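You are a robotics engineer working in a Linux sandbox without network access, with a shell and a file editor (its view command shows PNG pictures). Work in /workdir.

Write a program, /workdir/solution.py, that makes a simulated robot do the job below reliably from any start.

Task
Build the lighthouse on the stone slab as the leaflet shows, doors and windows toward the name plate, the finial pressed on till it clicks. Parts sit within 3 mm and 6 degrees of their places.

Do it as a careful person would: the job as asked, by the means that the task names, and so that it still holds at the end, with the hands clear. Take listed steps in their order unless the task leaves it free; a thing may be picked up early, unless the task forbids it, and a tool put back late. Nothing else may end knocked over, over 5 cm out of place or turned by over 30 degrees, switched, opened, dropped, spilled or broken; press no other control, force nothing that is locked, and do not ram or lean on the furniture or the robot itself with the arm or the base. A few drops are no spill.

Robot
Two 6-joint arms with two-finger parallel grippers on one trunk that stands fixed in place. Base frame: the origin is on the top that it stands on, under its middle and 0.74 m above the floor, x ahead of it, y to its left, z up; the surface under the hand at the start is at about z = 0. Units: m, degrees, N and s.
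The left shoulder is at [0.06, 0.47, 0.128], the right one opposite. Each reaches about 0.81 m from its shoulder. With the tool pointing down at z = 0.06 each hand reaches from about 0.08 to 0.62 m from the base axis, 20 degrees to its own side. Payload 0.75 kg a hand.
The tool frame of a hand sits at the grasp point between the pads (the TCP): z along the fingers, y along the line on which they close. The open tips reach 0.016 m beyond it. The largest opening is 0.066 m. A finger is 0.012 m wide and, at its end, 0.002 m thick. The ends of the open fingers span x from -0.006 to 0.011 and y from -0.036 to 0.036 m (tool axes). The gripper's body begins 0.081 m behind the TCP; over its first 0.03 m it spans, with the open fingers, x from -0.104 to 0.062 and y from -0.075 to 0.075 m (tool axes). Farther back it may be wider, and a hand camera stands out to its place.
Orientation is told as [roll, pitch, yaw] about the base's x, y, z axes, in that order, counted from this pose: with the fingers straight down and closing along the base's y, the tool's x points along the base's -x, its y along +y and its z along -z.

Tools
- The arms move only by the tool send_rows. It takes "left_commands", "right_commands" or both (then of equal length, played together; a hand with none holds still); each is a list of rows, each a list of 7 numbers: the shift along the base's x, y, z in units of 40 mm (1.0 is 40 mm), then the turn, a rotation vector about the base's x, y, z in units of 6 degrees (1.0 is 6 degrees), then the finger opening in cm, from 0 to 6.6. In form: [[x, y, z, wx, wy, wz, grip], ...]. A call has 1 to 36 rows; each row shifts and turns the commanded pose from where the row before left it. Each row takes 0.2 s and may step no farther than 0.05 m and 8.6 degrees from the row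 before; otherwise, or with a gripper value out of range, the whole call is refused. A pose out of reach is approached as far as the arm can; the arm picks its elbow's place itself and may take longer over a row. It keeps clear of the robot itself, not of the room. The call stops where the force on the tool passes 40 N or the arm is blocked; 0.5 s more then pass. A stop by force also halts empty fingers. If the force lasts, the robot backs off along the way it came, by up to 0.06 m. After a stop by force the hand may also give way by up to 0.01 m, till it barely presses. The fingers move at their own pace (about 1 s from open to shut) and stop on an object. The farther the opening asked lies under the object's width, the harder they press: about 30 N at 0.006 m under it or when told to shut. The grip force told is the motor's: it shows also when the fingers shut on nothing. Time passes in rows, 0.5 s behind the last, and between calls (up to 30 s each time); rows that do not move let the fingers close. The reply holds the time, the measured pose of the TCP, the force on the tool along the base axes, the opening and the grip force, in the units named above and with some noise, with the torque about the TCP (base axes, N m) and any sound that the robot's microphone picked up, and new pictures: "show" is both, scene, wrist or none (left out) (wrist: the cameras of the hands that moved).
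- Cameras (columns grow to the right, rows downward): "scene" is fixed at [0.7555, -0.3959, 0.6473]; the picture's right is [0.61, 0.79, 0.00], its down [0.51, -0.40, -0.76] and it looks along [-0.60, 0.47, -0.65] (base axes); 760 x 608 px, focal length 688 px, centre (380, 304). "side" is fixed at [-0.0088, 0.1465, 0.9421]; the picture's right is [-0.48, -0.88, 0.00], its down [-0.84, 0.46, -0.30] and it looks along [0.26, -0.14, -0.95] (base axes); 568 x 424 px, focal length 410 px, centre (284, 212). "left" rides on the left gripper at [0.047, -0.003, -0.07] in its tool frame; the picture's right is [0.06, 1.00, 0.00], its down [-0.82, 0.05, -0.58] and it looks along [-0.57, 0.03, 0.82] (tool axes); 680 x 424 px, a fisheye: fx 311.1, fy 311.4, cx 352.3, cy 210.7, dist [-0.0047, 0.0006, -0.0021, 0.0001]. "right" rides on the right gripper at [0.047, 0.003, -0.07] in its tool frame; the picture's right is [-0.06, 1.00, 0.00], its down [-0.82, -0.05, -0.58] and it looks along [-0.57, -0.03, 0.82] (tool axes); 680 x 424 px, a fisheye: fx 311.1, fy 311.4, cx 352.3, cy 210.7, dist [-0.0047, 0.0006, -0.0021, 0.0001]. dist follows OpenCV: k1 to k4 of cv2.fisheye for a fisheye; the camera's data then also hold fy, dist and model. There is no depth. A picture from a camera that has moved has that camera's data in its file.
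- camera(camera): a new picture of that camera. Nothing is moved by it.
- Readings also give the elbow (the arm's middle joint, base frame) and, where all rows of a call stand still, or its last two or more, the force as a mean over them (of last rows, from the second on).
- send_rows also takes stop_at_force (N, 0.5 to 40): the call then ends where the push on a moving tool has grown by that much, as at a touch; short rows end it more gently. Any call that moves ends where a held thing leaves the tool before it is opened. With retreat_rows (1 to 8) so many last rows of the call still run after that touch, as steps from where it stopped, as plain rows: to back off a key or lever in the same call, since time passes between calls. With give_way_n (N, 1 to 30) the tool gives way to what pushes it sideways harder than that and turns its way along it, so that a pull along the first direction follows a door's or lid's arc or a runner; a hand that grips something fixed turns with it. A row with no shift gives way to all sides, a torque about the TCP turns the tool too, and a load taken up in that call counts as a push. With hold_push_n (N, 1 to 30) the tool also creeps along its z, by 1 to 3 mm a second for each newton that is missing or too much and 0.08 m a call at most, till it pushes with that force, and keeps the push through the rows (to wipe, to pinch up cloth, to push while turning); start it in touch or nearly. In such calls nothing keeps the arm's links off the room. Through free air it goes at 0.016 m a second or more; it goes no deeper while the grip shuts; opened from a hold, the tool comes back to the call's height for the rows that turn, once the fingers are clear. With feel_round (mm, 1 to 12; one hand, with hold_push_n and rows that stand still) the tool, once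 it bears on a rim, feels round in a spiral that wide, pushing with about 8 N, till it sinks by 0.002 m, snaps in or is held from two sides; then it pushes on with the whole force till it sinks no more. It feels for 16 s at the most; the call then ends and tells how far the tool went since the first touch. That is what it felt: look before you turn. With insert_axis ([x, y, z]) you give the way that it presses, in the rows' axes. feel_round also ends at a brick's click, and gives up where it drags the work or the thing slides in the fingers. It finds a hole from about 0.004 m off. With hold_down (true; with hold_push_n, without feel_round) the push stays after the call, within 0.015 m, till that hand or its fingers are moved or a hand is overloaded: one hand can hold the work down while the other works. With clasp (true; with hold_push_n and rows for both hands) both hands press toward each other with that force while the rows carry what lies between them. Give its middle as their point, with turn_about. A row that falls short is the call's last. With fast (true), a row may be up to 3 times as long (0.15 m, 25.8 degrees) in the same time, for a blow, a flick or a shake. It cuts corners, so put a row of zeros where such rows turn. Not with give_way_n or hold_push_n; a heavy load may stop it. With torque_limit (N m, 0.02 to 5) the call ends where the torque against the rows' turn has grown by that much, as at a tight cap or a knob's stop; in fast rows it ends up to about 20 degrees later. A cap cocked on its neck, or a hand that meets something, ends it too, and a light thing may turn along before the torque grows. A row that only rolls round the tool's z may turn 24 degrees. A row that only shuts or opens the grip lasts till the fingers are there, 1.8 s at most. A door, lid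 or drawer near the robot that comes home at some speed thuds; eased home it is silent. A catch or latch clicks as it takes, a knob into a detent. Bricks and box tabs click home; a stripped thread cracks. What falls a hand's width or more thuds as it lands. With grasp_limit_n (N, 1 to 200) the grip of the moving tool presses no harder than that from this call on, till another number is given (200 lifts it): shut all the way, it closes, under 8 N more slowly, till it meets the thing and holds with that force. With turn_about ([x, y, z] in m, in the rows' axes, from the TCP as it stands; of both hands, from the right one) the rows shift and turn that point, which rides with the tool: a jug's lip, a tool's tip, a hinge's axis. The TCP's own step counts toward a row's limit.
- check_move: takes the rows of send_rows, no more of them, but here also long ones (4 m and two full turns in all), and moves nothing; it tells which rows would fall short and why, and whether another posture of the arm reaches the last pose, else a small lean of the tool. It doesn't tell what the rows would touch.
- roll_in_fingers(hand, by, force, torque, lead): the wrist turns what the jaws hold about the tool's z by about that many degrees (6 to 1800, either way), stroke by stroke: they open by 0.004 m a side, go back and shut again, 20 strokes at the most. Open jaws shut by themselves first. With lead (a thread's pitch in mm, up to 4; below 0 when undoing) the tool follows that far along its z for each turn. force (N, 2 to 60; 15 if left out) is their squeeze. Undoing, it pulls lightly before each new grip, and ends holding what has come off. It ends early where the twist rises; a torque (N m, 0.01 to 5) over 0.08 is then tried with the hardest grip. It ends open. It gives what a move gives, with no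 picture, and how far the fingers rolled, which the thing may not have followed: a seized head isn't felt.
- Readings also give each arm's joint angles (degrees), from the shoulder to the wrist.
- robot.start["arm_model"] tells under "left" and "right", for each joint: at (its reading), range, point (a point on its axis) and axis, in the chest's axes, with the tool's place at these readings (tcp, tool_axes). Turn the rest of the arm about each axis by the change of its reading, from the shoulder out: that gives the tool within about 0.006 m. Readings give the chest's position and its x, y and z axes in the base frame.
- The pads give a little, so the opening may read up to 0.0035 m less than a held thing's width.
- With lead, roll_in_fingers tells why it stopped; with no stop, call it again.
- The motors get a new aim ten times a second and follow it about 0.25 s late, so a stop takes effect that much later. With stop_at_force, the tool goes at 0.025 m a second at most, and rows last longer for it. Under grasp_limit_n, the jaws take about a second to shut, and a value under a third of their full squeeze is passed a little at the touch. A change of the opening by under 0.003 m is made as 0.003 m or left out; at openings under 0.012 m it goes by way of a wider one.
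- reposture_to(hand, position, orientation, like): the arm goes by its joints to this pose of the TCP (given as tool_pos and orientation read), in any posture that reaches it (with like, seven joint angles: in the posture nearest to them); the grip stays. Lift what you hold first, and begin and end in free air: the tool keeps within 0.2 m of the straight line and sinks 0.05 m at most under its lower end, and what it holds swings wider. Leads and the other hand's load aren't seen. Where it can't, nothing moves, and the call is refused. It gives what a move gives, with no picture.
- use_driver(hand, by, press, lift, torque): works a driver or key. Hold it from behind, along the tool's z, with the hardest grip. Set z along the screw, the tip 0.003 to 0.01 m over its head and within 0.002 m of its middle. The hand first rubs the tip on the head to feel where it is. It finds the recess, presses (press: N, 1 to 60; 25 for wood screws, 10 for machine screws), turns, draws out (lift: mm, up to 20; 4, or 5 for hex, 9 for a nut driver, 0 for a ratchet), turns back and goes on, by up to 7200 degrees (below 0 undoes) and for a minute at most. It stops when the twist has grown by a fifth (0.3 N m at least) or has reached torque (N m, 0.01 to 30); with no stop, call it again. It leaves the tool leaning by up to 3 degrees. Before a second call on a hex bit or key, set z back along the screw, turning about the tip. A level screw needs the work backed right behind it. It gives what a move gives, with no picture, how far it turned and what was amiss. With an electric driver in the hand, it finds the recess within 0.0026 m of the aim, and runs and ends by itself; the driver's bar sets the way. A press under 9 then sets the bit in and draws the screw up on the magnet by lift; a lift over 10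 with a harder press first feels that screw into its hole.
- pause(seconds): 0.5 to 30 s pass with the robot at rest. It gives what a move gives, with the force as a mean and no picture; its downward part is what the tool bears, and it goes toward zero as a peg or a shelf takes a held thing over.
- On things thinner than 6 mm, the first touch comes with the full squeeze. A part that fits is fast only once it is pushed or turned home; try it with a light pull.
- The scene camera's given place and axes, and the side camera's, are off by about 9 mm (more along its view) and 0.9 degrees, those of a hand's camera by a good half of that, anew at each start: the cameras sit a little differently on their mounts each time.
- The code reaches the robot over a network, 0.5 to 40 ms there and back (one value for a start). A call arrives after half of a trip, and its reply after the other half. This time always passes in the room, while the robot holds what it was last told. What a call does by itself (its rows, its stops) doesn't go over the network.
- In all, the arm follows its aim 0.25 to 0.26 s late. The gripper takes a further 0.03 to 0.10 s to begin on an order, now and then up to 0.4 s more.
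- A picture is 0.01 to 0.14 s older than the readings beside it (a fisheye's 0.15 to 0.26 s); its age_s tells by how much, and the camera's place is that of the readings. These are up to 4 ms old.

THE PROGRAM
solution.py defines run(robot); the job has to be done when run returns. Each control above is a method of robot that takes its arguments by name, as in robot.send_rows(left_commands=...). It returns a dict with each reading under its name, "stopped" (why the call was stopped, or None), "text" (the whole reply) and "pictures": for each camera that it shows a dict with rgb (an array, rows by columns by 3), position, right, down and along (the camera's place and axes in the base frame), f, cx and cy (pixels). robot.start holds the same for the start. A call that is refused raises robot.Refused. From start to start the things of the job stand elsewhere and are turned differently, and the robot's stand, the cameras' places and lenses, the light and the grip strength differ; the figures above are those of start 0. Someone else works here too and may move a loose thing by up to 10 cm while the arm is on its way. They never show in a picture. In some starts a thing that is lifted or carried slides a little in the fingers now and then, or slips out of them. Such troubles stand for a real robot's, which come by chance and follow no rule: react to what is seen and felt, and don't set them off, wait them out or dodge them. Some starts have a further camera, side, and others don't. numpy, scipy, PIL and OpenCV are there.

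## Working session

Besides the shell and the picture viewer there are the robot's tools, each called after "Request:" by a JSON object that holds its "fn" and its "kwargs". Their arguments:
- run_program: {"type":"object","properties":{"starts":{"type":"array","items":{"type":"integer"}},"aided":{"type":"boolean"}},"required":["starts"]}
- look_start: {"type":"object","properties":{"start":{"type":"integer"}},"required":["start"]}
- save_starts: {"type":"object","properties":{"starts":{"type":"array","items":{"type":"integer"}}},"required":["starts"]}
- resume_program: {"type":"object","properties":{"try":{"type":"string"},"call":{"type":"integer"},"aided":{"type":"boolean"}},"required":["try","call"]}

Start 0 reads:
t: 0.0
left_tool_pos: [0.3735, 0.1854, 0.2182]
left_orientation: [0.7, 0.7, -0.2]
left_contact_force: [-0.1, 0.0, -0.4]
left_wrist_torque: [-0.08, -0.04, 0.0]
left_grip_width: 0.0659
left_grasp_force: 0.0
left_joint angles: [42.3, 13.3, 0.0, 74.4, -0.1, 93.3, 42.0]
left_elbow: [0.1538, 0.384, 0.4058]
right_tool_pos: [0.3381, -0.1, 0.2441]
right_orientation: [-0.8, 0.6, 0.2]
right_contact_force: [0.7, 0.9, 1.7]
right_wrist_torque: [0.0, 0.03, 0.01]
right_grip_width: 0.0659
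right_grasp_force: 0.0
right_joint angles: [53.1, 23.3, 0.0, 54.4, 0.0, 103.3, 52.8]
right_elbow: [0.1639, -0.3311, 0.3801]
chest position: [0.0, 0.0, 0.1279]
chest axes: [[1.0, -0.0002, 0.0], [0.0002, 1.0, 0.0], [0.0, 0.0, 1.0]]
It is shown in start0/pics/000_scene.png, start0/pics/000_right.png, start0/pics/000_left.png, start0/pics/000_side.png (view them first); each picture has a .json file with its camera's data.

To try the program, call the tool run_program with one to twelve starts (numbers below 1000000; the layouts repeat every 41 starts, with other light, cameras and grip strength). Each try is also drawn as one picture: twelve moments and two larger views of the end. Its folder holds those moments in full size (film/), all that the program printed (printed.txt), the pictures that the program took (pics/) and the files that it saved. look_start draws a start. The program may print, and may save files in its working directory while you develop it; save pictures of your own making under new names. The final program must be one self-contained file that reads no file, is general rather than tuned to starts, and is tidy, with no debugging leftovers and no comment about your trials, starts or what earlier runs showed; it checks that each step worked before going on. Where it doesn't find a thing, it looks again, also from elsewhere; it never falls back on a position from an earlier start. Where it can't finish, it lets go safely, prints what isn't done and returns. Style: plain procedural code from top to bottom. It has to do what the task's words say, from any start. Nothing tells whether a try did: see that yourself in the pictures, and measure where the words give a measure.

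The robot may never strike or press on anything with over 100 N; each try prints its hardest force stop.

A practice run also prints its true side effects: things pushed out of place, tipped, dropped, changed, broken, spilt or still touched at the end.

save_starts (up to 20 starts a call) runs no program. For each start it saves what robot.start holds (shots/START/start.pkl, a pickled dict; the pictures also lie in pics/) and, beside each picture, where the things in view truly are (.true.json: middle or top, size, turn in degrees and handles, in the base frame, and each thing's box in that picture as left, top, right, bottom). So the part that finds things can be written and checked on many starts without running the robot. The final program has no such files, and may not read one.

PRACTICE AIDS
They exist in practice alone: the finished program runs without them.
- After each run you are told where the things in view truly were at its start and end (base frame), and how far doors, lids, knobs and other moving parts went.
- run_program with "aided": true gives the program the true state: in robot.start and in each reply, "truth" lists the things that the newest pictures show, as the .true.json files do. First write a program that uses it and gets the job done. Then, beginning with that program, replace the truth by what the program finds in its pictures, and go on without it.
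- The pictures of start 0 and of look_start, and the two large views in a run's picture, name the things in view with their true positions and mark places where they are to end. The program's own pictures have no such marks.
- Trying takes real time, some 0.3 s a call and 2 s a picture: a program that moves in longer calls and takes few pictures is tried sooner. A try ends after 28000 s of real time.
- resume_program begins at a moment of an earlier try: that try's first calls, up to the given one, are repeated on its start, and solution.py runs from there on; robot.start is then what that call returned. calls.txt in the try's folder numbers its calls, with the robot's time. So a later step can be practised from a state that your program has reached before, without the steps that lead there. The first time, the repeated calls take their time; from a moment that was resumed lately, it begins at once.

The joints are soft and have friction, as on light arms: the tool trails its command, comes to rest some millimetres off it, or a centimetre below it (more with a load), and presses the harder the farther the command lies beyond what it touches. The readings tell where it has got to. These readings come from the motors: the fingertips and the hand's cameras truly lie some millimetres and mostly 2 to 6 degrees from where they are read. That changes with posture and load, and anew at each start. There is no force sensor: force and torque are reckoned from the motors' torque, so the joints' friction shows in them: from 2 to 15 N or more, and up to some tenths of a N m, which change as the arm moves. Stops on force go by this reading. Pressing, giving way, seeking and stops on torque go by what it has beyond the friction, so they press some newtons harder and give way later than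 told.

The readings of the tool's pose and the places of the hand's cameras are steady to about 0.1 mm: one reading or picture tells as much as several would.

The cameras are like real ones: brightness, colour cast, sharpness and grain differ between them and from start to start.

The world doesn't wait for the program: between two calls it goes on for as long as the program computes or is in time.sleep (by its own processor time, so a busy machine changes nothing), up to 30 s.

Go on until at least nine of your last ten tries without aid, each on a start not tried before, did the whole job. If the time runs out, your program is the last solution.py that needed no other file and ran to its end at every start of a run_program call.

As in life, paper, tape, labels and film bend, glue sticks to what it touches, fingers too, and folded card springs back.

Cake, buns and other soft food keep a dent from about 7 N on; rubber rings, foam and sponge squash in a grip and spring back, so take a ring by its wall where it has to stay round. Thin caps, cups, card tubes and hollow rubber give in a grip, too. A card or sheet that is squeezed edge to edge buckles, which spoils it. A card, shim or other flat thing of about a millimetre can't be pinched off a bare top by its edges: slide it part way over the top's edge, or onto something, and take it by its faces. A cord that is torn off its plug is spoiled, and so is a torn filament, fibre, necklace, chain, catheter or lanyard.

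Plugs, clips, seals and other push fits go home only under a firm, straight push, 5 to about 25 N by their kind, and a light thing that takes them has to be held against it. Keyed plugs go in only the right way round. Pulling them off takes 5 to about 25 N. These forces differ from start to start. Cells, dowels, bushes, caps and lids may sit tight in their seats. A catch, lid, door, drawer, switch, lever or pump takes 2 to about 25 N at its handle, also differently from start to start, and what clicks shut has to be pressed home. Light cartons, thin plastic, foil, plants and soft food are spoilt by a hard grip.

```bash
cd /workdir; ls -laR . | head -50; cat start0/pics/*.json; nproc; python3 -V
```

```text
.:
total 16
drwxr-xr-x  4 agent agent 4096 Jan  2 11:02 .
drwxr-xr-x 22 root  root  4096 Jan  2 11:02 ..
drwxr-xr-x  2 agent agent 4096 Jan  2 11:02 pics
drwxr-xr-x  3 agent agent 4096 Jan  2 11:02 start0

./pics:
total 8
drwxr-xr-x 2 agent agent 4096 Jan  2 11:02 .
drwxr-xr-x 4 agent agent 4096 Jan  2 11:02 ..

./start0:
total 12
drwxr-xr-x 3 agent agent 4096 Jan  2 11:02 .
drwxr-xr-x 4 agent agent 4096 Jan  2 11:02 ..
drwxr-xr-x 2 agent agent 4096 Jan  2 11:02 pics

./start0/pics:
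total 1784
drwxr-xr-x 2 agent agent   4096 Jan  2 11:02 .
drwxr-xr-x 3 agent agent   4096 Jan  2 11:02 ..
-rw-r--r-- 1 agent agent    275 Jan  1  1970 000_left.json
-rw-r--r-- 1 agent agent 352962 Jan  1  1970 000_left.png
-rw-r--r-- 1 agent agent    276 Jan  1  1970 000_right.json
-rw-r--r-- 1 agent agent 349747 Jan  1  1970 000_right.png
-rw-r--r-- 1 agent agent    194 Jan  1  1970 000_scene.json
-rw-r--r-- 1 agent agent 702737 Jan  1  1970 000_scene.png
-rw-r--r-- 1 agent agent    199 Jan  1  1970 000_side.json
-rw-r--r-- 1 agent agent 388452 Jan  1  1970 000_side.png
{"position": [0.3274, 0.1819, 0.2892], "right": [-0.0552, 0.9984, 0.0137], "down": [0.8226, 0.0376, 0.5673], "along": [0.5659, 0.0425, -0.8234], "f": 311.1, "cx": 352.3, "cy": 210.7, "fy": 311.4, "dist": [-0.0047, 0.0006, -0.0021, 0.0001], "model": "fisheye", "age_s": 0.212}{"position": [0.291, -0.0981, 0.3148], "right": [0.0557, 0.9984, -0.0137], "down": [0.8217, -0.0381, 0.5687], "along": [0.5672, -0.043, -0.8225], "f": 311.1, "cx": 352.3, "cy": 210.7, "fy": 311.4, "dist": [-0.0047, 0.0006, -0.0021, 0.0001], "model": "fisheye", "age_s": 0.186}{"position": [0.7555, -0.3959, 0.6473], "right": [0.6132, 0.79, 0.0], "down": [0.5127, -0.3979, -0.7608], "along": [-0.601, 0.4665, -0.649], "f": 688.0, "cx": 380.0, "cy": 304.0, "age_s": 0.111}{"position": [-0.0088, 0.1465, 0.9421], "right": [-0.4813, -0.8766, 0.0], "down": [-0.8362, 0.4591, -0.3001], "along": [0.263, -0.1444, -0.9539], "f": 410.5, "cx": 284.0, "cy": 212.0, "age_s": 0.126}2
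Python 3.13.15
```

View /workdir/start0/pics/000_scene.png

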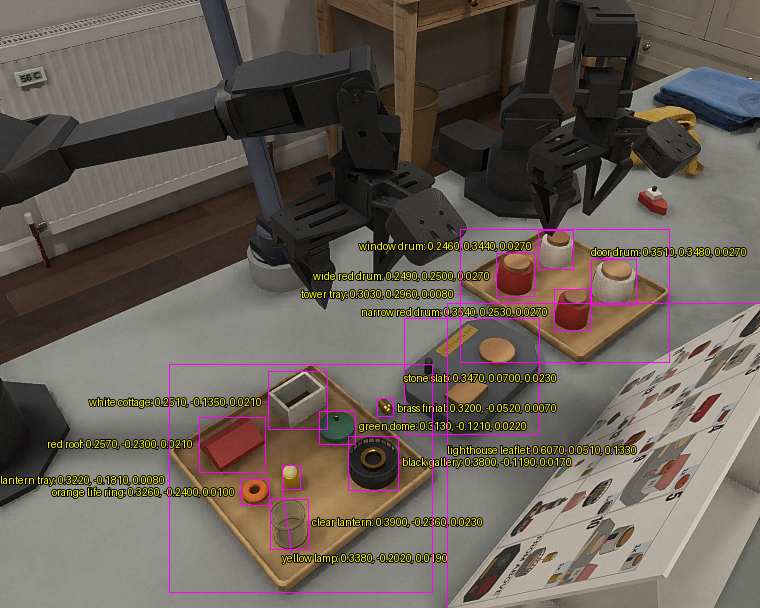

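View /workdir/start0/pics/000_right.png

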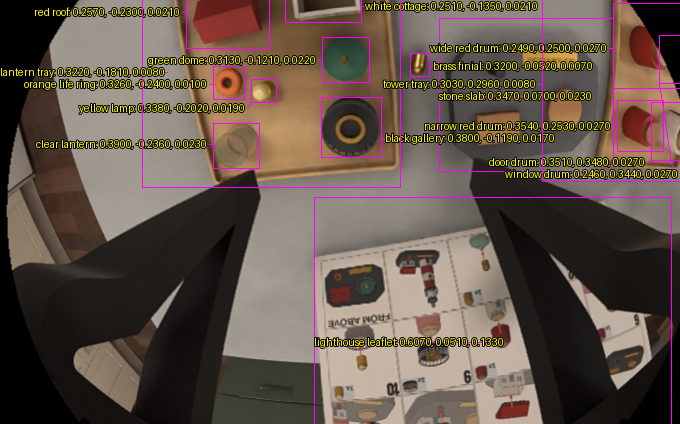

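View /workdir/start0/pics/000_left.png

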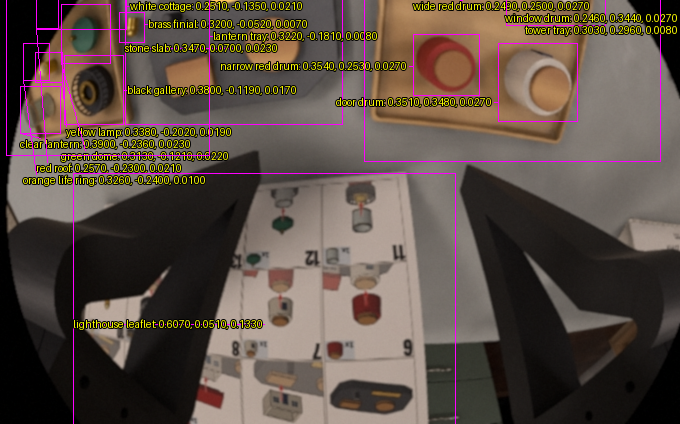

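View /workdir/start0/pics/000_side.png

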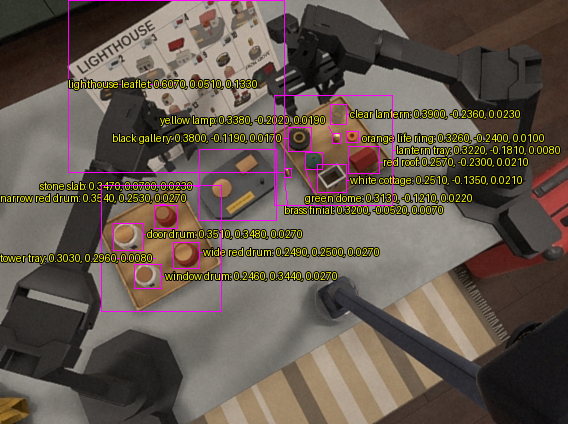

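Request:
{"fn": "save_starts", "kwargs": {"starts": [0,1,2,3,4,5,6,7,8,9,10,11,12,13,14,15,16,17,18,19]}}

```text
shots/0: start.pkl, pics/000_scene.true.json, pics/000_right.true.json, pics/000_left.true.json, pics/000_side.true.json
shots/1: start.pkl, pics/000_scene.true.json, pics/000_right.true.json, pics/000_left.true.json, pics/000_side.true.json
shots/2: start.pkl, pics/000_scene.true.json, pics/000_right.true.json, pics/000_left.true.json, pics/000_side.true.json
shots/3: start.pkl, pics/000_scene.true.json, pics/000_right.true.json, pics/000_left.true.json, pics/000_side.true.json
shots/4: start.pkl, pics/000_scene.true.json, pics/000_right.true.json, pics/000_left.true.json, pics/000_side.true.json
shots/5: start.pkl, pics/000_scene.true.json, pics/000_right.true.json, pics/000_left.true.json, pics/000_side.true.json
shots/6: start.pkl, pics/000_scene.true.json, pics/000_right.true.json, pics/000_left.true.json, pics/000_side.true.json
shots/7: start.pkl, pics/000_scene.true.json, pics/000_right.true.json, pics/000_left.true.json, pics/000_side.true.json
shots/8: start.pkl, pics/000_scene.true.json, pics/000_right.true.json, pics/000_left.true.json, pics/000_side.true.json
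shots/9: start.pkl, pics/000_scene.true.json, pics/000_right.true.json, pics/000_left.true.json, pics/000_side.true.json
shots/10: start.pkl, pics/000_scene.true.json, pics/000_right.true.json, pics/000_left.true.json, pics/000_side.true.json
shots/11: start.pkl, pics/000_scene.true.json, pics/000_right.true.json, pics/000_left.true.json, pics/000_side.true.json
shots/12: start.pkl, pics/000_scene.true.json, pics/000_right.true.json, pics/000_left.true.json, pics/000_side.true.json
shots/13: start.pkl, pics/000_scene.true.json, pics/000_right.true.json, pics/000_left.true.json, pics/000_side.true.json
shots/14: start.pkl, pics/000_scene.true.json, pics/000_right.true.json, pics/000_left.true.json, pics/000_side.true.json
shots/15: start.pkl, pics/000_scene.true.json, pics/000_right.true.json, pics/000_left.true.json, pics/000_side.true.json
shots/16: start.pkl, pics/000_scene.true.json, pics/000_right.true.json, pics/000_left.true.json, pics/000_side.true.json
shots/17: start.pkl, pics/000_scene.true.json, pics/000_right.true.json, pics/000_left.true.json, pics/000_side.true.json
shots/18: start.pkl, pics/000_scene.true.json, pics/000_right.true.json, pics/000_left.true.json, pics/000_side.true.json
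shots/19: start.pkl, pics/000_scene.true.json, pics/000_right.true.json, pics/000_left.true.json, pics/000_side.true.json
```

```bash
cd /workdir; ls shots shots/0 shots/0/pics; cat shots/0/pics/*scene.true.json; python3 -c "
import pickle
d=pickle.load(open('shots/0/start.pkl','rb'))
for k,v in d.items():
    if k!='pictures': print(k,v)
for k,v in d['pictures'].items(): print(k,{a:(b if a!='rgb' else b.shape) for a,b in v.items()})
"; pip list 2>/dev/null; free -g
```

```text
shots:
0
1
10
11
12
13
14
15
16
17
18
19
2
3
4
5
6
7
8
9

shots/0:
pics
start.pkl

shots/0/pics:
000_left.json
000_left.png
000_left.true.json
000_right.json
000_right.png
000_right.true.json
000_scene.json
000_scene.png
000_scene.true.json
000_side.json
000_side.png
000_side.true.json
{"time_s": 0.0, "things": [{"name": "stone slab", "centre": [0.347, 0.07, 0.023], "size": [0.18, 0.12, 0.046], "yaw": -82.0, "tilt": 0, "foot_top_z": [0.0, 0.046], "box": [404, 318, 539, 434]}, {"name": "door drum", "centre": [0.351, 0.348, 0.027], "size": [0.058, 0.058, 0.044], "yaw": -88.0, "tilt": 0, "foot_top_z": [0.005, 0.049], "box": [591, 259, 636, 304]}, {"name": "wide red drum", "centre": [0.249, 0.25, 0.027], "size": [0.054, 0.054, 0.044], "yaw": -88.0, "tilt": 0, "foot_top_z": [0.005, 0.049], "box": [496, 253, 534, 296]}, {"name": "window drum", "centre": [0.246, 0.344, 0.027], "size": [0.05, 0.05, 0.044], "yaw": -88.0, "tilt": 0, "foot_top_z": [0.005, 0.049], "box": [538, 230, 573, 269]}, {"name": "narrow red drum", "centre": [0.354, 0.253, 0.027], "size": [0.046, 0.046, 0.044], "yaw": -88.0, "tilt": 0, "foot_top_z": [0.005, 0.049], "box": [554, 289, 590, 330]}, {"name": "black gallery", "centre": [0.38, -0.119, 0.017], "size": [0.056, 0.056, 0.023], "yaw": -86.0, "tilt": 0, "foot_top_z": [0.005, 0.028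], "box": [348, 436, 398, 490]}, {"name": "yellow lamp", "centre": [0.338, -0.202, 0.019], "size": [0.018, 0.018, 0.027], "yaw": 28.0, "tilt": 0, "foot_top_z": [0.005, 0.032], "box": [282, 465, 300, 489]}, {"name": "clear lantern", "centre": [0.39, -0.236, 0.023], "size": [0.035, 0.035, 0.036], "yaw": -86.0, "tilt": 0, "foot_top_z": [0.005, 0.041], "box": [270, 499, 308, 549]}, {"name": "green dome", "centre": [0.313, -0.121, 0.022], "size": [0.042, 0.042, 0.034], "yaw": -86.0, "tilt": 0, "foot_top_z": [0.005, 0.039], "box": [319, 411, 355, 444]}, {"name": "white cottage", "centre": [0.251, -0.135, 0.021], "size": [0.056, 0.04, 0.032], "yaw": -86.0, "tilt": 0, "foot_top_z": [0.005, 0.037], "box": [268, 371, 327, 429]}, {"name": "red roof", "centre": [0.257, -0.23, 0.021], "size": [0.06, 0.046, 0.031], "yaw": -86.0, "tilt": 0, "foot_top_z": [0.005, 0.036], "box": [199, 417, 265, 472]}, {"name": "orange life ring", "centre": [0.326, -0.24, 0.01], "size": [0.029, 0.029, 0.01], "yaw": -86.0, "tilt": 0, "foot_top_z": [0.005, 0.015], "box": [241, 479, 269, 505]}, {"name": "brass finial", "centre": [0.32, -0.052, 0.007], "size": [0.015, 0.015, 0.021], "yaw": -103.0, "tilt": 88, "foot_top_z": [-0.004, 0.018], "box": [377, 398, 393, 416]}, {"name": "lantern tray", "centre": [0.322, -0.181, 0.008], "size": [0.21, 0.225, 0.016], "yaw": -86.0, "tilt": 0, "foot_top_z": [0.0, 0.016], "box": [169, 364, 432, 592]}, {"name": "tower tray", "centre": [0.303, 0.296, 0.008], "size": [0.21, 0.225, 0.016], "yaw": -88.0, "tilt": 0, "foot_top_z": [0.0, 0.016], "box": [460, 229, 669, 362]}, {"name": "lighthouse leaflet", "centre": [0.607, 0.051, 0.133], "size": [0.42, 0.193, 0.265], "yaw": -79.0, "tilt": 0, "foot_top_z": [0.0, 0.265], "box": [447, 303, 760, 608]}]}stopped None
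text t: 0.0
left_tool_pos: [0.3735, 0.1854, 0.2182]
left_orientation: [0.7, 0.7, -0.2]
left_contact_force: [-0.1, 0.0, -0.4]
left_wrist_torque: [-0.08, -0.04, 0.0]
left_grip_width: 0.0659
left_grasp_force: 0.0
left_joint angles: [42.3, 13.3, 0.0, 74.4, -0.1, 93.3, 42.0]
left_elbow: [0.1538, 0.384, 0.4058]
right_tool_pos: [0.3381, -0.1, 0.2441]
right_orientation: [-0.8, 0.6, 0.2]
right_contact_force: [0.7, 0.9, 1.7]
right_wrist_torque: [0.0, 0.03, 0.01]
right_grip_width: 0.0659
right_grasp_force: 0.0
right_joint angles: [53.1, 23.3, 0.0, 54.4, 0.0, 103.3, 52.8]
right_elbow: [0.1639, -0.3311, 0.3801]
chest position: [0.0, 0.0, 0.1279]
chest axes: [[1.0, -0.0002, 0.0], [0.0002, 1.0, 0.0], [0.0, 0.0, 1.0]]
t 0.0
left_tool_pos [0.3735, 0.1854, 0.2182]
left_orientation [0.7, 0.7, -0.2]
left_contact_force [-0.1, 0.0, -0.4]
left_wrist_torque [-0.08, -0.04, 0.0]
left_grip_width 0.0659
left_grasp_force 0.0
left_joint angles [42.3, 13.3, 0.0, 74.4, -0.1, 93.3, 42.0]
left_elbow [0.1538, 0.384, 0.4058]
right_tool_pos [0.3381, -0.1, 0.2441]
right_orientation [-0.8, 0.6, 0.2]
right_contact_force [0.7, 0.9, 1.7]
right_wrist_torque [0.0, 0.03, 0.01]
right_grip_width 0.0659
right_grasp_force 0.0
right_joint angles [53.1, 23.3, 0.0, 54.4, 0.0, 103.3, 52.8]
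right_elbow [0.1639, -0.3311, 0.3801]
chest position [0.0, 0.0, 0.1279]
chest axes [[1.0, -0.0002, 0.0], [0.0002, 1.0, 0.0], [0.0, 0.0, 1.0]]
arm_model {'left': {'at': [42.26, 13.34, 0.0, 74.43, -0.06, 93.27, 41.99], 'range': [[-175.0, 175.0], [-104.0, 70.0], [0.0, 0.0], [2.0, 178.0], [-175.0, 175.0], [-105.0, 126.0], [-175.0, 175.0]], 'point': [[0.06, 0.47, -0.048], [0.06, 0.47, 0.0], [0.06, 0.47, 0.0], [0.1541, 0.3845, 0.2782], [0.302, 0.2501, 0.286], [0.376, 0.1829, 0.2899], [0.3747, 0.1843, 0.1852]], 'axis': [[0.0, 0.0, -1.0], [0.6725, 0.7401, 0.0], [0.0, 0.0, 0.0], [0.6725, 0.7401, 0.0], [-0.7396, 0.6719, -0.0389], [0.6724, 0.7402, 0.001], [0.0128, -0.0129, 0.9998]], 'slides': [False, False, False, False, False, False, False], 'tcp': [0.3735, 0.1855, 0.0902], 'tool_axes': [[-0.9999, 0.0038, 0.012], [0.0039, 0.9999, 0.0129], [-0.012, 0.0129, -0.9998]]}, 'right': {'at': [53.08, 23.3, 0.0, 54.4, 0.04, 103.3, 52.79], 'range': [[-175.0, 175.0], [-104.0, 70.0], [0.0, 0.0], [2.0, 178.0], [-175.0, 175.0], [-105.0, 126.0], [-175.0, 175.0]], 'point': [[0.06, -0.47, -0.048], [0.06, -0.47, 0.0], [0.06, -0.47, 0.0], [0.1641, -0.3314, 0.252], [0.2815, -0.1752, 0.2946], [0.3402, -0.0971, 0.3159], [0.3391, -0.0985, 0.2112]], 'axis': [[0.0, 0.0, 1.0], [-0.7995, 0.6007, 0.0], [0.0, 0.0, 0.0], [-0.7995, 0.6007, 0.0], [0.5869, 0.7811, 0.2129], [-0.7996, 0.6006, 0.0006], [-0.011, -0.0136, -0.9998]], 'slides': [False, False, False, False, False, False, False], 'tcp': [0.3381, -0.0998, 0.1162], 'tool_axes': [[-0.9999, -0.0043, 0.0103], [-0.0045, 0.9999, -0.0136], [-0.0102, -0.0136, -0.9999]]}}
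scene {'position': array([ 0.7555, -0.3959,  0.6473]), 'right': array([0.6132, 0.79  , 0.    ]), 'down': array([ 0.5127, -0.3979, -0.7608]), 'along': array([-0.601 ,  0.4665, -0.649 ]), 'f': 688.0, 'cx': 380.0, 'cy': 304.0, 'age_s': 0.111, 'rgb': (608, 760, 3)}
right {'position': array([ 0.291 , -0.0981,  0.3148]), 'right': array([ 0.0557,  0.9984, -0.0137]), 'down': array([ 0.8217, -0.0381,  0.5687]), 'along': array([ 0.5672, -0.043 , -0.8225]), 'f': 311.1, 'cx': 352.3, 'cy': 210.7, 'fy': 311.4, 'dist': array([-0.0047,  0.0006, -0.0021,  0.0001]), 'model': 'fisheye', 'age_s': 0.186, 'rgb': (424, 680, 3)}
left {'position': array([0.3274, 0.1819, 0.2892]), 'right': array([-0.0552,  0.9984,  0.0137]), 'down': array([0.8226, 0.0376, 0.5673]), 'along': array([ 0.5659,  0.0425, -0.8234]), 'f': 311.1, 'cx': 352.3, 'cy': 210.7, 'fy': 311.4, 'dist': array([-0.0047,  0.0006, -0.0021,  0.0001]), 'model': 'fisheye', 'age_s': 0.212, 'rgb': (424, 680, 3)}
side {'position': array([-0.0088,  0.1465,  0.9421]), 'right': array([-0.4813, -0.8766,  0.    ]), 'down': array([-0.8362,  0.4591, -0.3001]), 'along': array([ 0.263 , -0.1444, -0.9539]), 'f': 410.5, 'cx': 284.0, 'cy': 212.0, 'age_s': 0.126, 'rgb': (424, 568, 3)}
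               total        used        free      shared  buff/cache   available
Mem:               3           0           3           0           0           3
Swap:              0           0           0
```

```bash
cd /workdir; python3 -c "
import cv2, numpy as np
for k,cam in enumerate(['scene']):
  for b in range(2):
    ims=[cv2.resize(cv2.imread(f'shots/{s}/pics/000_{cam}.png'),(608,486),interpolation=cv2.INTER_AREA) for s in range(1+b*9,10+b*9)]
    cv2.imwrite(f'v/m_{cam}{b}.jpg',np.vstack([np.hstack(ims[i*3:i*3+3]) for i in range(3)]))
"
```

```text
(no output)
```

View /workdir/v/m_scene0.jpg

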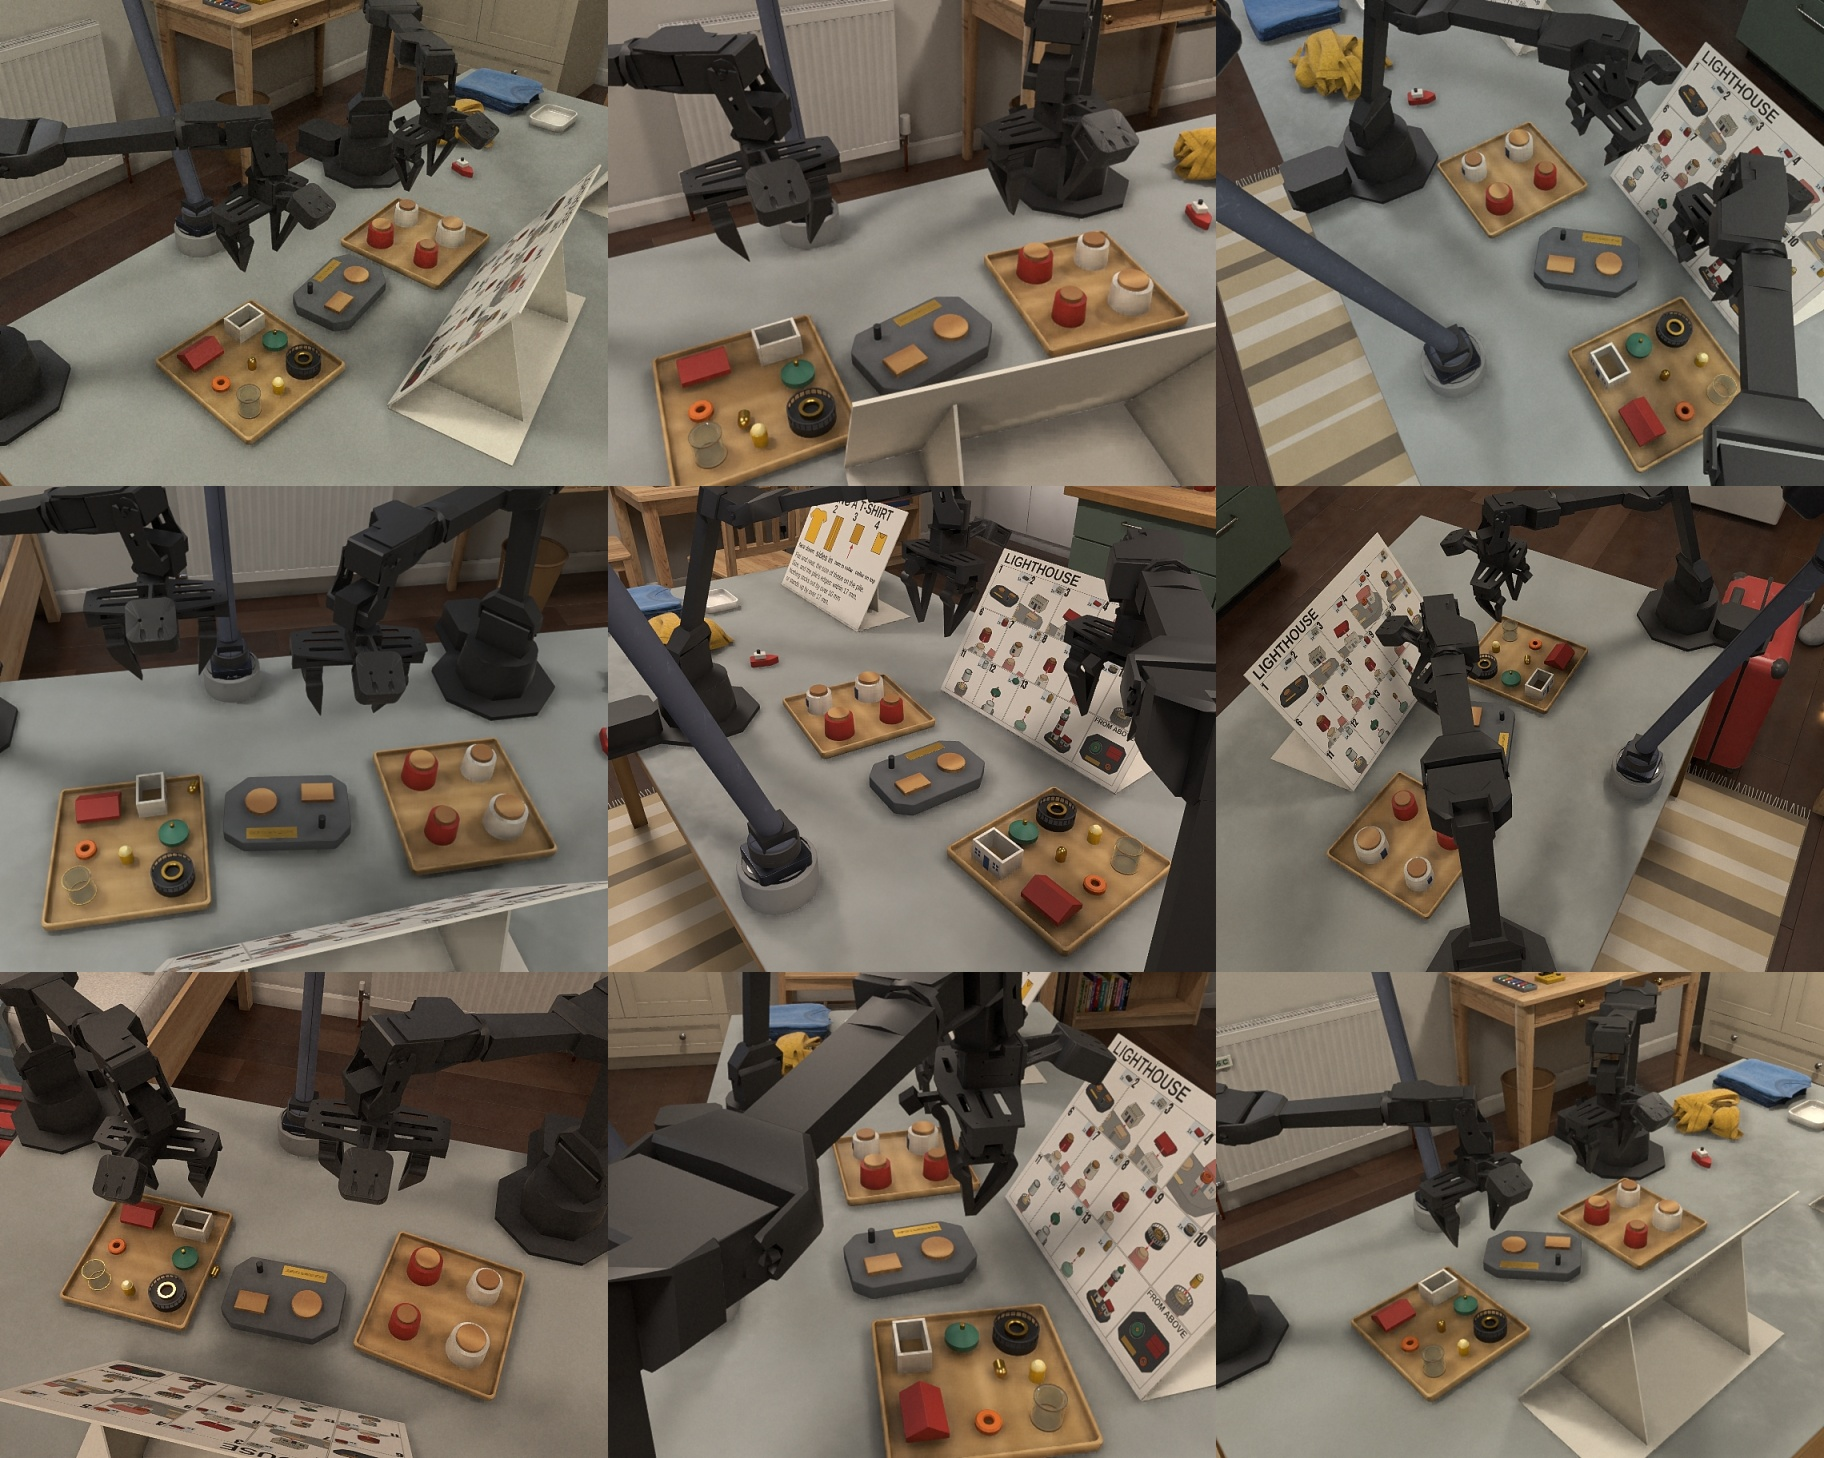

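View /workdir/v/m_scene1.jpg

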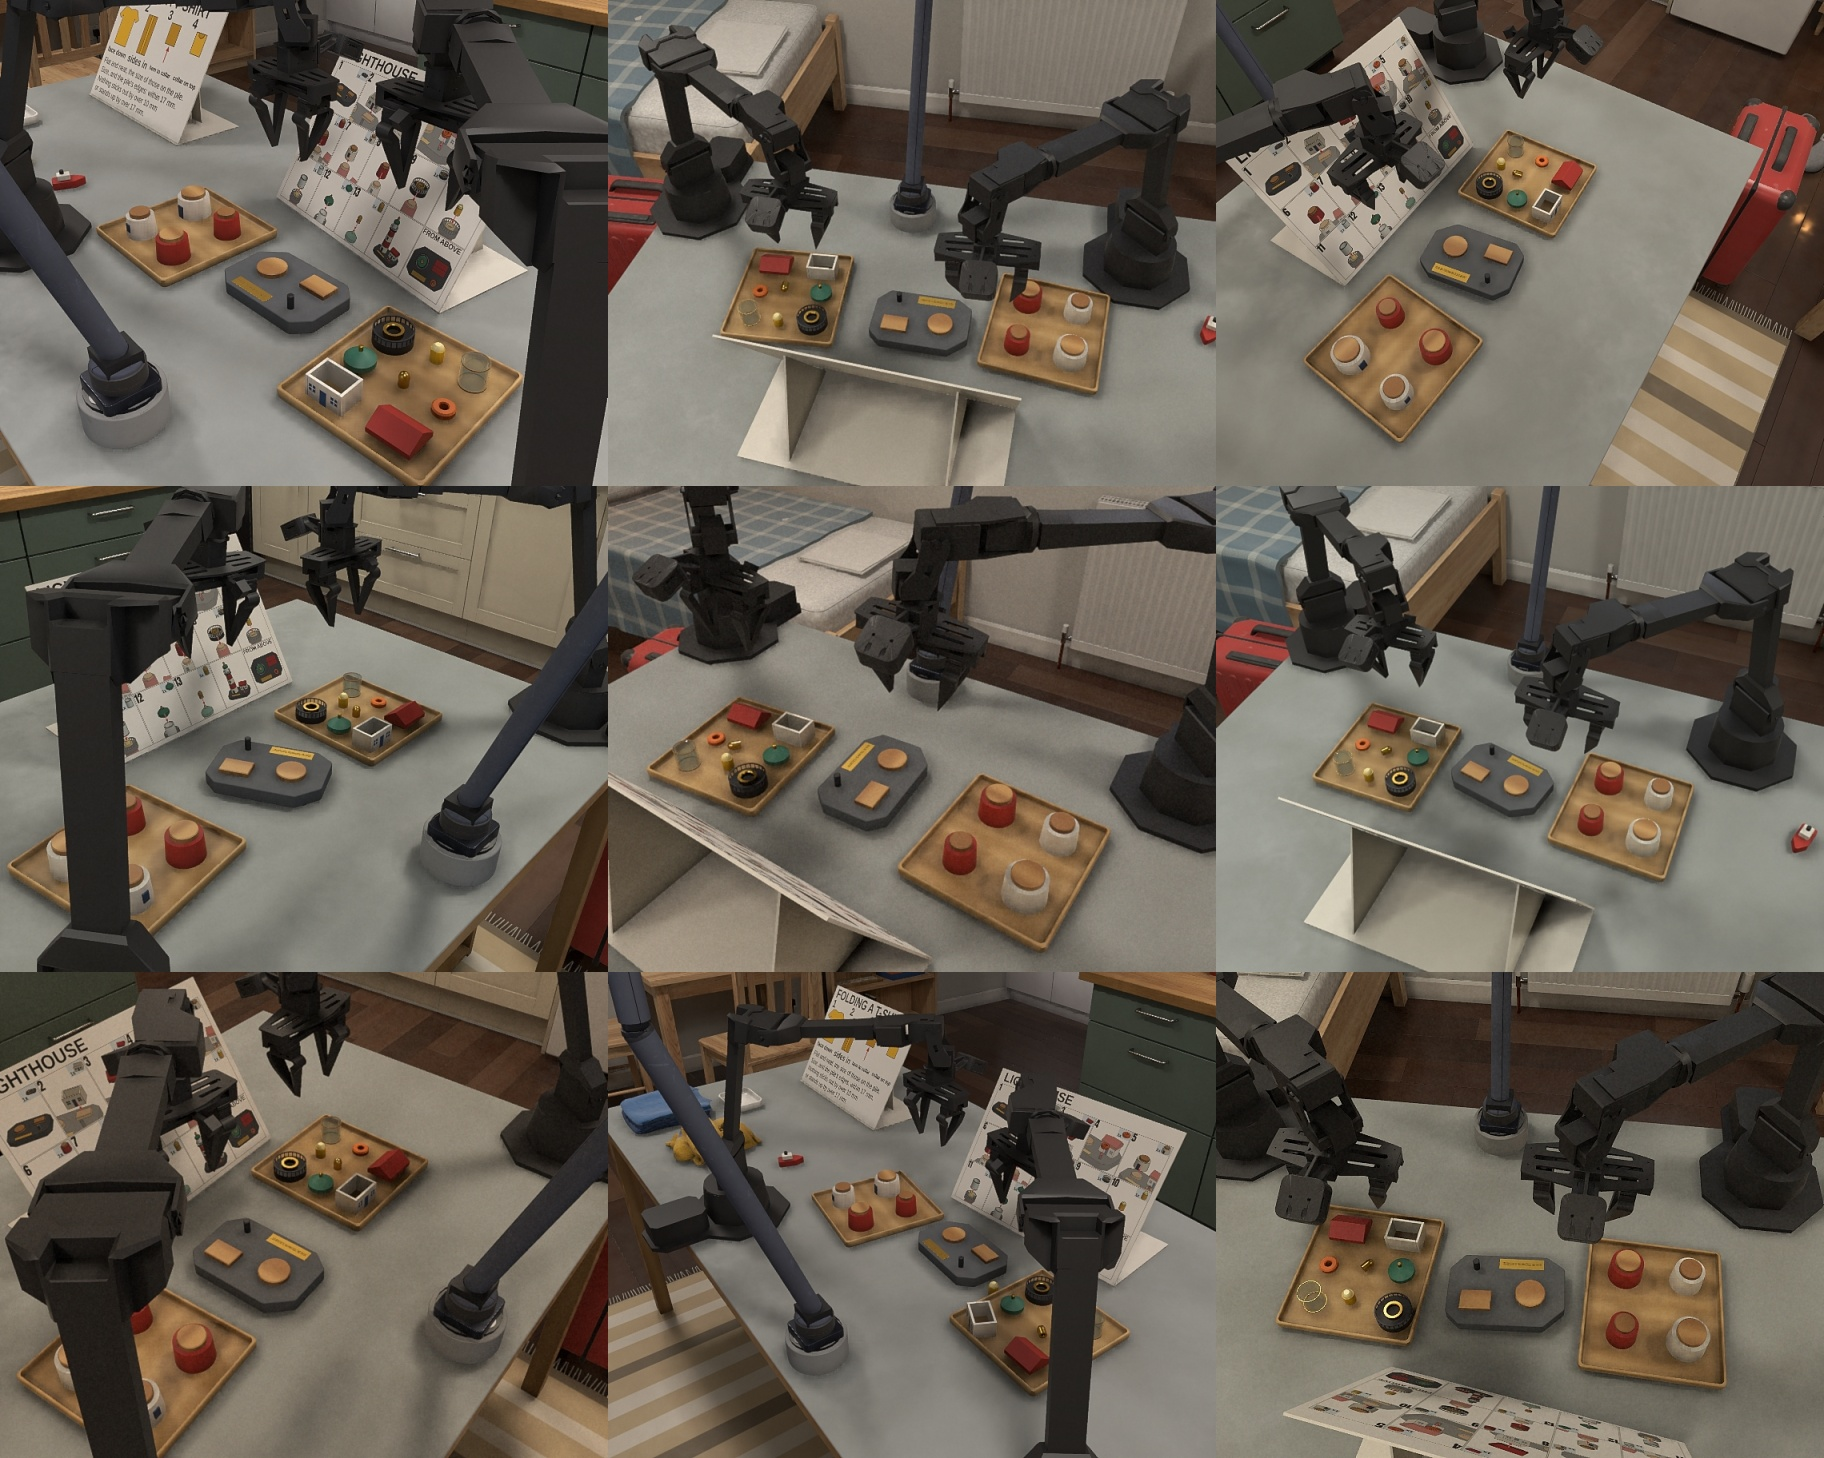

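Request:
{"fn": "save_starts", "kwargs": {"starts": [20,21,22,23,24,25,26,27,28,29,30,31,32,33,34,35,36,37,38,39]}}

```text
shots/20: start.pkl, pics/000_scene.true.json, pics/000_right.true.json, pics/000_left.true.json, pics/000_side.true.json
shots/21: start.pkl, pics/000_scene.true.json, pics/000_right.true.json, pics/000_left.true.json, pics/000_side.true.json
shots/22: start.pkl, pics/000_scene.true.json, pics/000_right.true.json, pics/000_left.true.json, pics/000_side.true.json
shots/23: start.pkl, pics/000_scene.true.json, pics/000_right.true.json, pics/000_left.true.json, pics/000_side.true.json
shots/24: start.pkl, pics/000_scene.true.json, pics/000_right.true.json, pics/000_left.true.json, pics/000_side.true.json
shots/25: start.pkl, pics/000_scene.true.json, pics/000_right.true.json, pics/000_left.true.json, pics/000_side.true.json
shots/26: start.pkl, pics/000_scene.true.json, pics/000_right.true.json, pics/000_left.true.json, pics/000_side.true.json
shots/27: start.pkl, pics/000_scene.true.json, pics/000_right.true.json, pics/000_left.true.json, pics/000_side.true.json
shots/28: start.pkl, pics/000_scene.true.json, pics/000_right.true.json, pics/000_left.true.json, pics/000_side.true.json
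shots/29: start.pkl, pics/000_scene.true.json, pics/000_right.true.json, pics/000_left.true.json, pics/000_side.true.json
shots/30: start.pkl, pics/000_scene.true.json, pics/000_right.true.json, pics/000_left.true.json, pics/000_side.true.json
shots/31: start.pkl, pics/000_scene.true.json, pics/000_right.true.json, pics/000_left.true.json, pics/000_side.true.json
shots/32: start.pkl, pics/000_scene.true.json, pics/000_right.true.json, pics/000_left.true.json, pics/000_side.true.json
shots/33: start.pkl, pics/000_scene.true.json, pics/000_right.true.json, pics/000_left.true.json, pics/000_side.true.json
shots/34: start.pkl, pics/000_scene.true.json, pics/000_right.true.json, pics/000_left.true.json, pics/000_side.true.json
shots/35: start.pkl, pics/000_scene.true.json, pics/000_right.true.json, pics/000_left.true.json, pics/000_side.true.json
shots/36: start.pkl, pics/000_scene.true.json, pics/000_right.true.json, pics/000_left.true.json, pics/000_side.true.json
shots/37: start.pkl, pics/000_scene.true.json, pics/000_right.true.json, pics/000_left.true.json, pics/000_side.true.json
shots/38: start.pkl, pics/000_scene.true.json, pics/000_right.true.json, pics/000_left.true.json, pics/000_side.true.json
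shots/39: start.pkl, pics/000_scene.true.json, pics/000_right.true.json, pics/000_left.true.json, pics/000_side.true.json
```

Request:
{"fn": "save_starts", "kwargs": {"starts": [40,41,42,43,44,45,46,47,48,49,50,51,52,53,54,55,56,57,58,59]}}

```text
shots/40: start.pkl, pics/000_scene.true.json, pics/000_right.true.json, pics/000_left.true.json, pics/000_side.true.json
shots/41: start.pkl, pics/000_scene.true.json, pics/000_right.true.json, pics/000_left.true.json, pics/000_side.true.json
shots/42: start.pkl, pics/000_scene.true.json, pics/000_right.true.json, pics/000_left.true.json, pics/000_side.true.json
shots/43: start.pkl, pics/000_scene.true.json, pics/000_right.true.json, pics/000_left.true.json, pics/000_side.true.json
shots/44: start.pkl, pics/000_scene.true.json, pics/000_right.true.json, pics/000_left.true.json, pics/000_side.true.json
shots/45: start.pkl, pics/000_scene.true.json, pics/000_right.true.json, pics/000_left.true.json, pics/000_side.true.json
shots/46: start.pkl, pics/000_scene.true.json, pics/000_right.true.json, pics/000_left.true.json, pics/000_side.true.json
shots/47: start.pkl, pics/000_scene.true.json, pics/000_right.true.json, pics/000_left.true.json, pics/000_side.true.json
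shots/48: start.pkl, pics/000_scene.true.json, pics/000_right.true.json, pics/000_left.true.json, pics/000_side.true.json
shots/49: start.pkl, pics/000_scene.true.json, pics/000_right.true.json, pics/000_left.true.json, pics/000_side.true.json
shots/50: start.pkl, pics/000_scene.true.json, pics/000_right.true.json, pics/000_left.true.json, pics/000_side.true.json
shots/51: start.pkl, pics/000_scene.true.json, pics/000_right.true.json, pics/000_left.true.json, pics/000_side.true.json
shots/52: start.pkl, pics/000_scene.true.json, pics/000_right.true.json, pics/000_left.true.json, pics/000_side.true.json
shots/53: start.pkl, pics/000_scene.true.json, pics/000_right.true.json, pics/000_left.true.json, pics/000_side.true.json
shots/54: start.pkl, pics/000_scene.true.json, pics/000_right.true.json, pics/000_left.true.json, pics/000_side.true.json
shots/55: start.pkl, pics/000_scene.true.json, pics/000_right.true.json, pics/000_left.true.json, pics/000_side.true.json
shots/56: start.pkl, pics/000_scene.true.json, pics/000_right.true.json, pics/000_left.true.json, pics/000_side.true.json
shots/57: start.pkl, pics/000_scene.true.json, pics/000_right.true.json, pics/000_left.true.json, pics/000_side.true.json
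shots/58: start.pkl, pics/000_scene.true.json, pics/000_right.true.json, pics/000_left.true.json, pics/000_side.true.json
shots/59: start.pkl, pics/000_scene.true.json, pics/000_right.true.json, pics/000_left.true.json, pics/000_side.true.json
```

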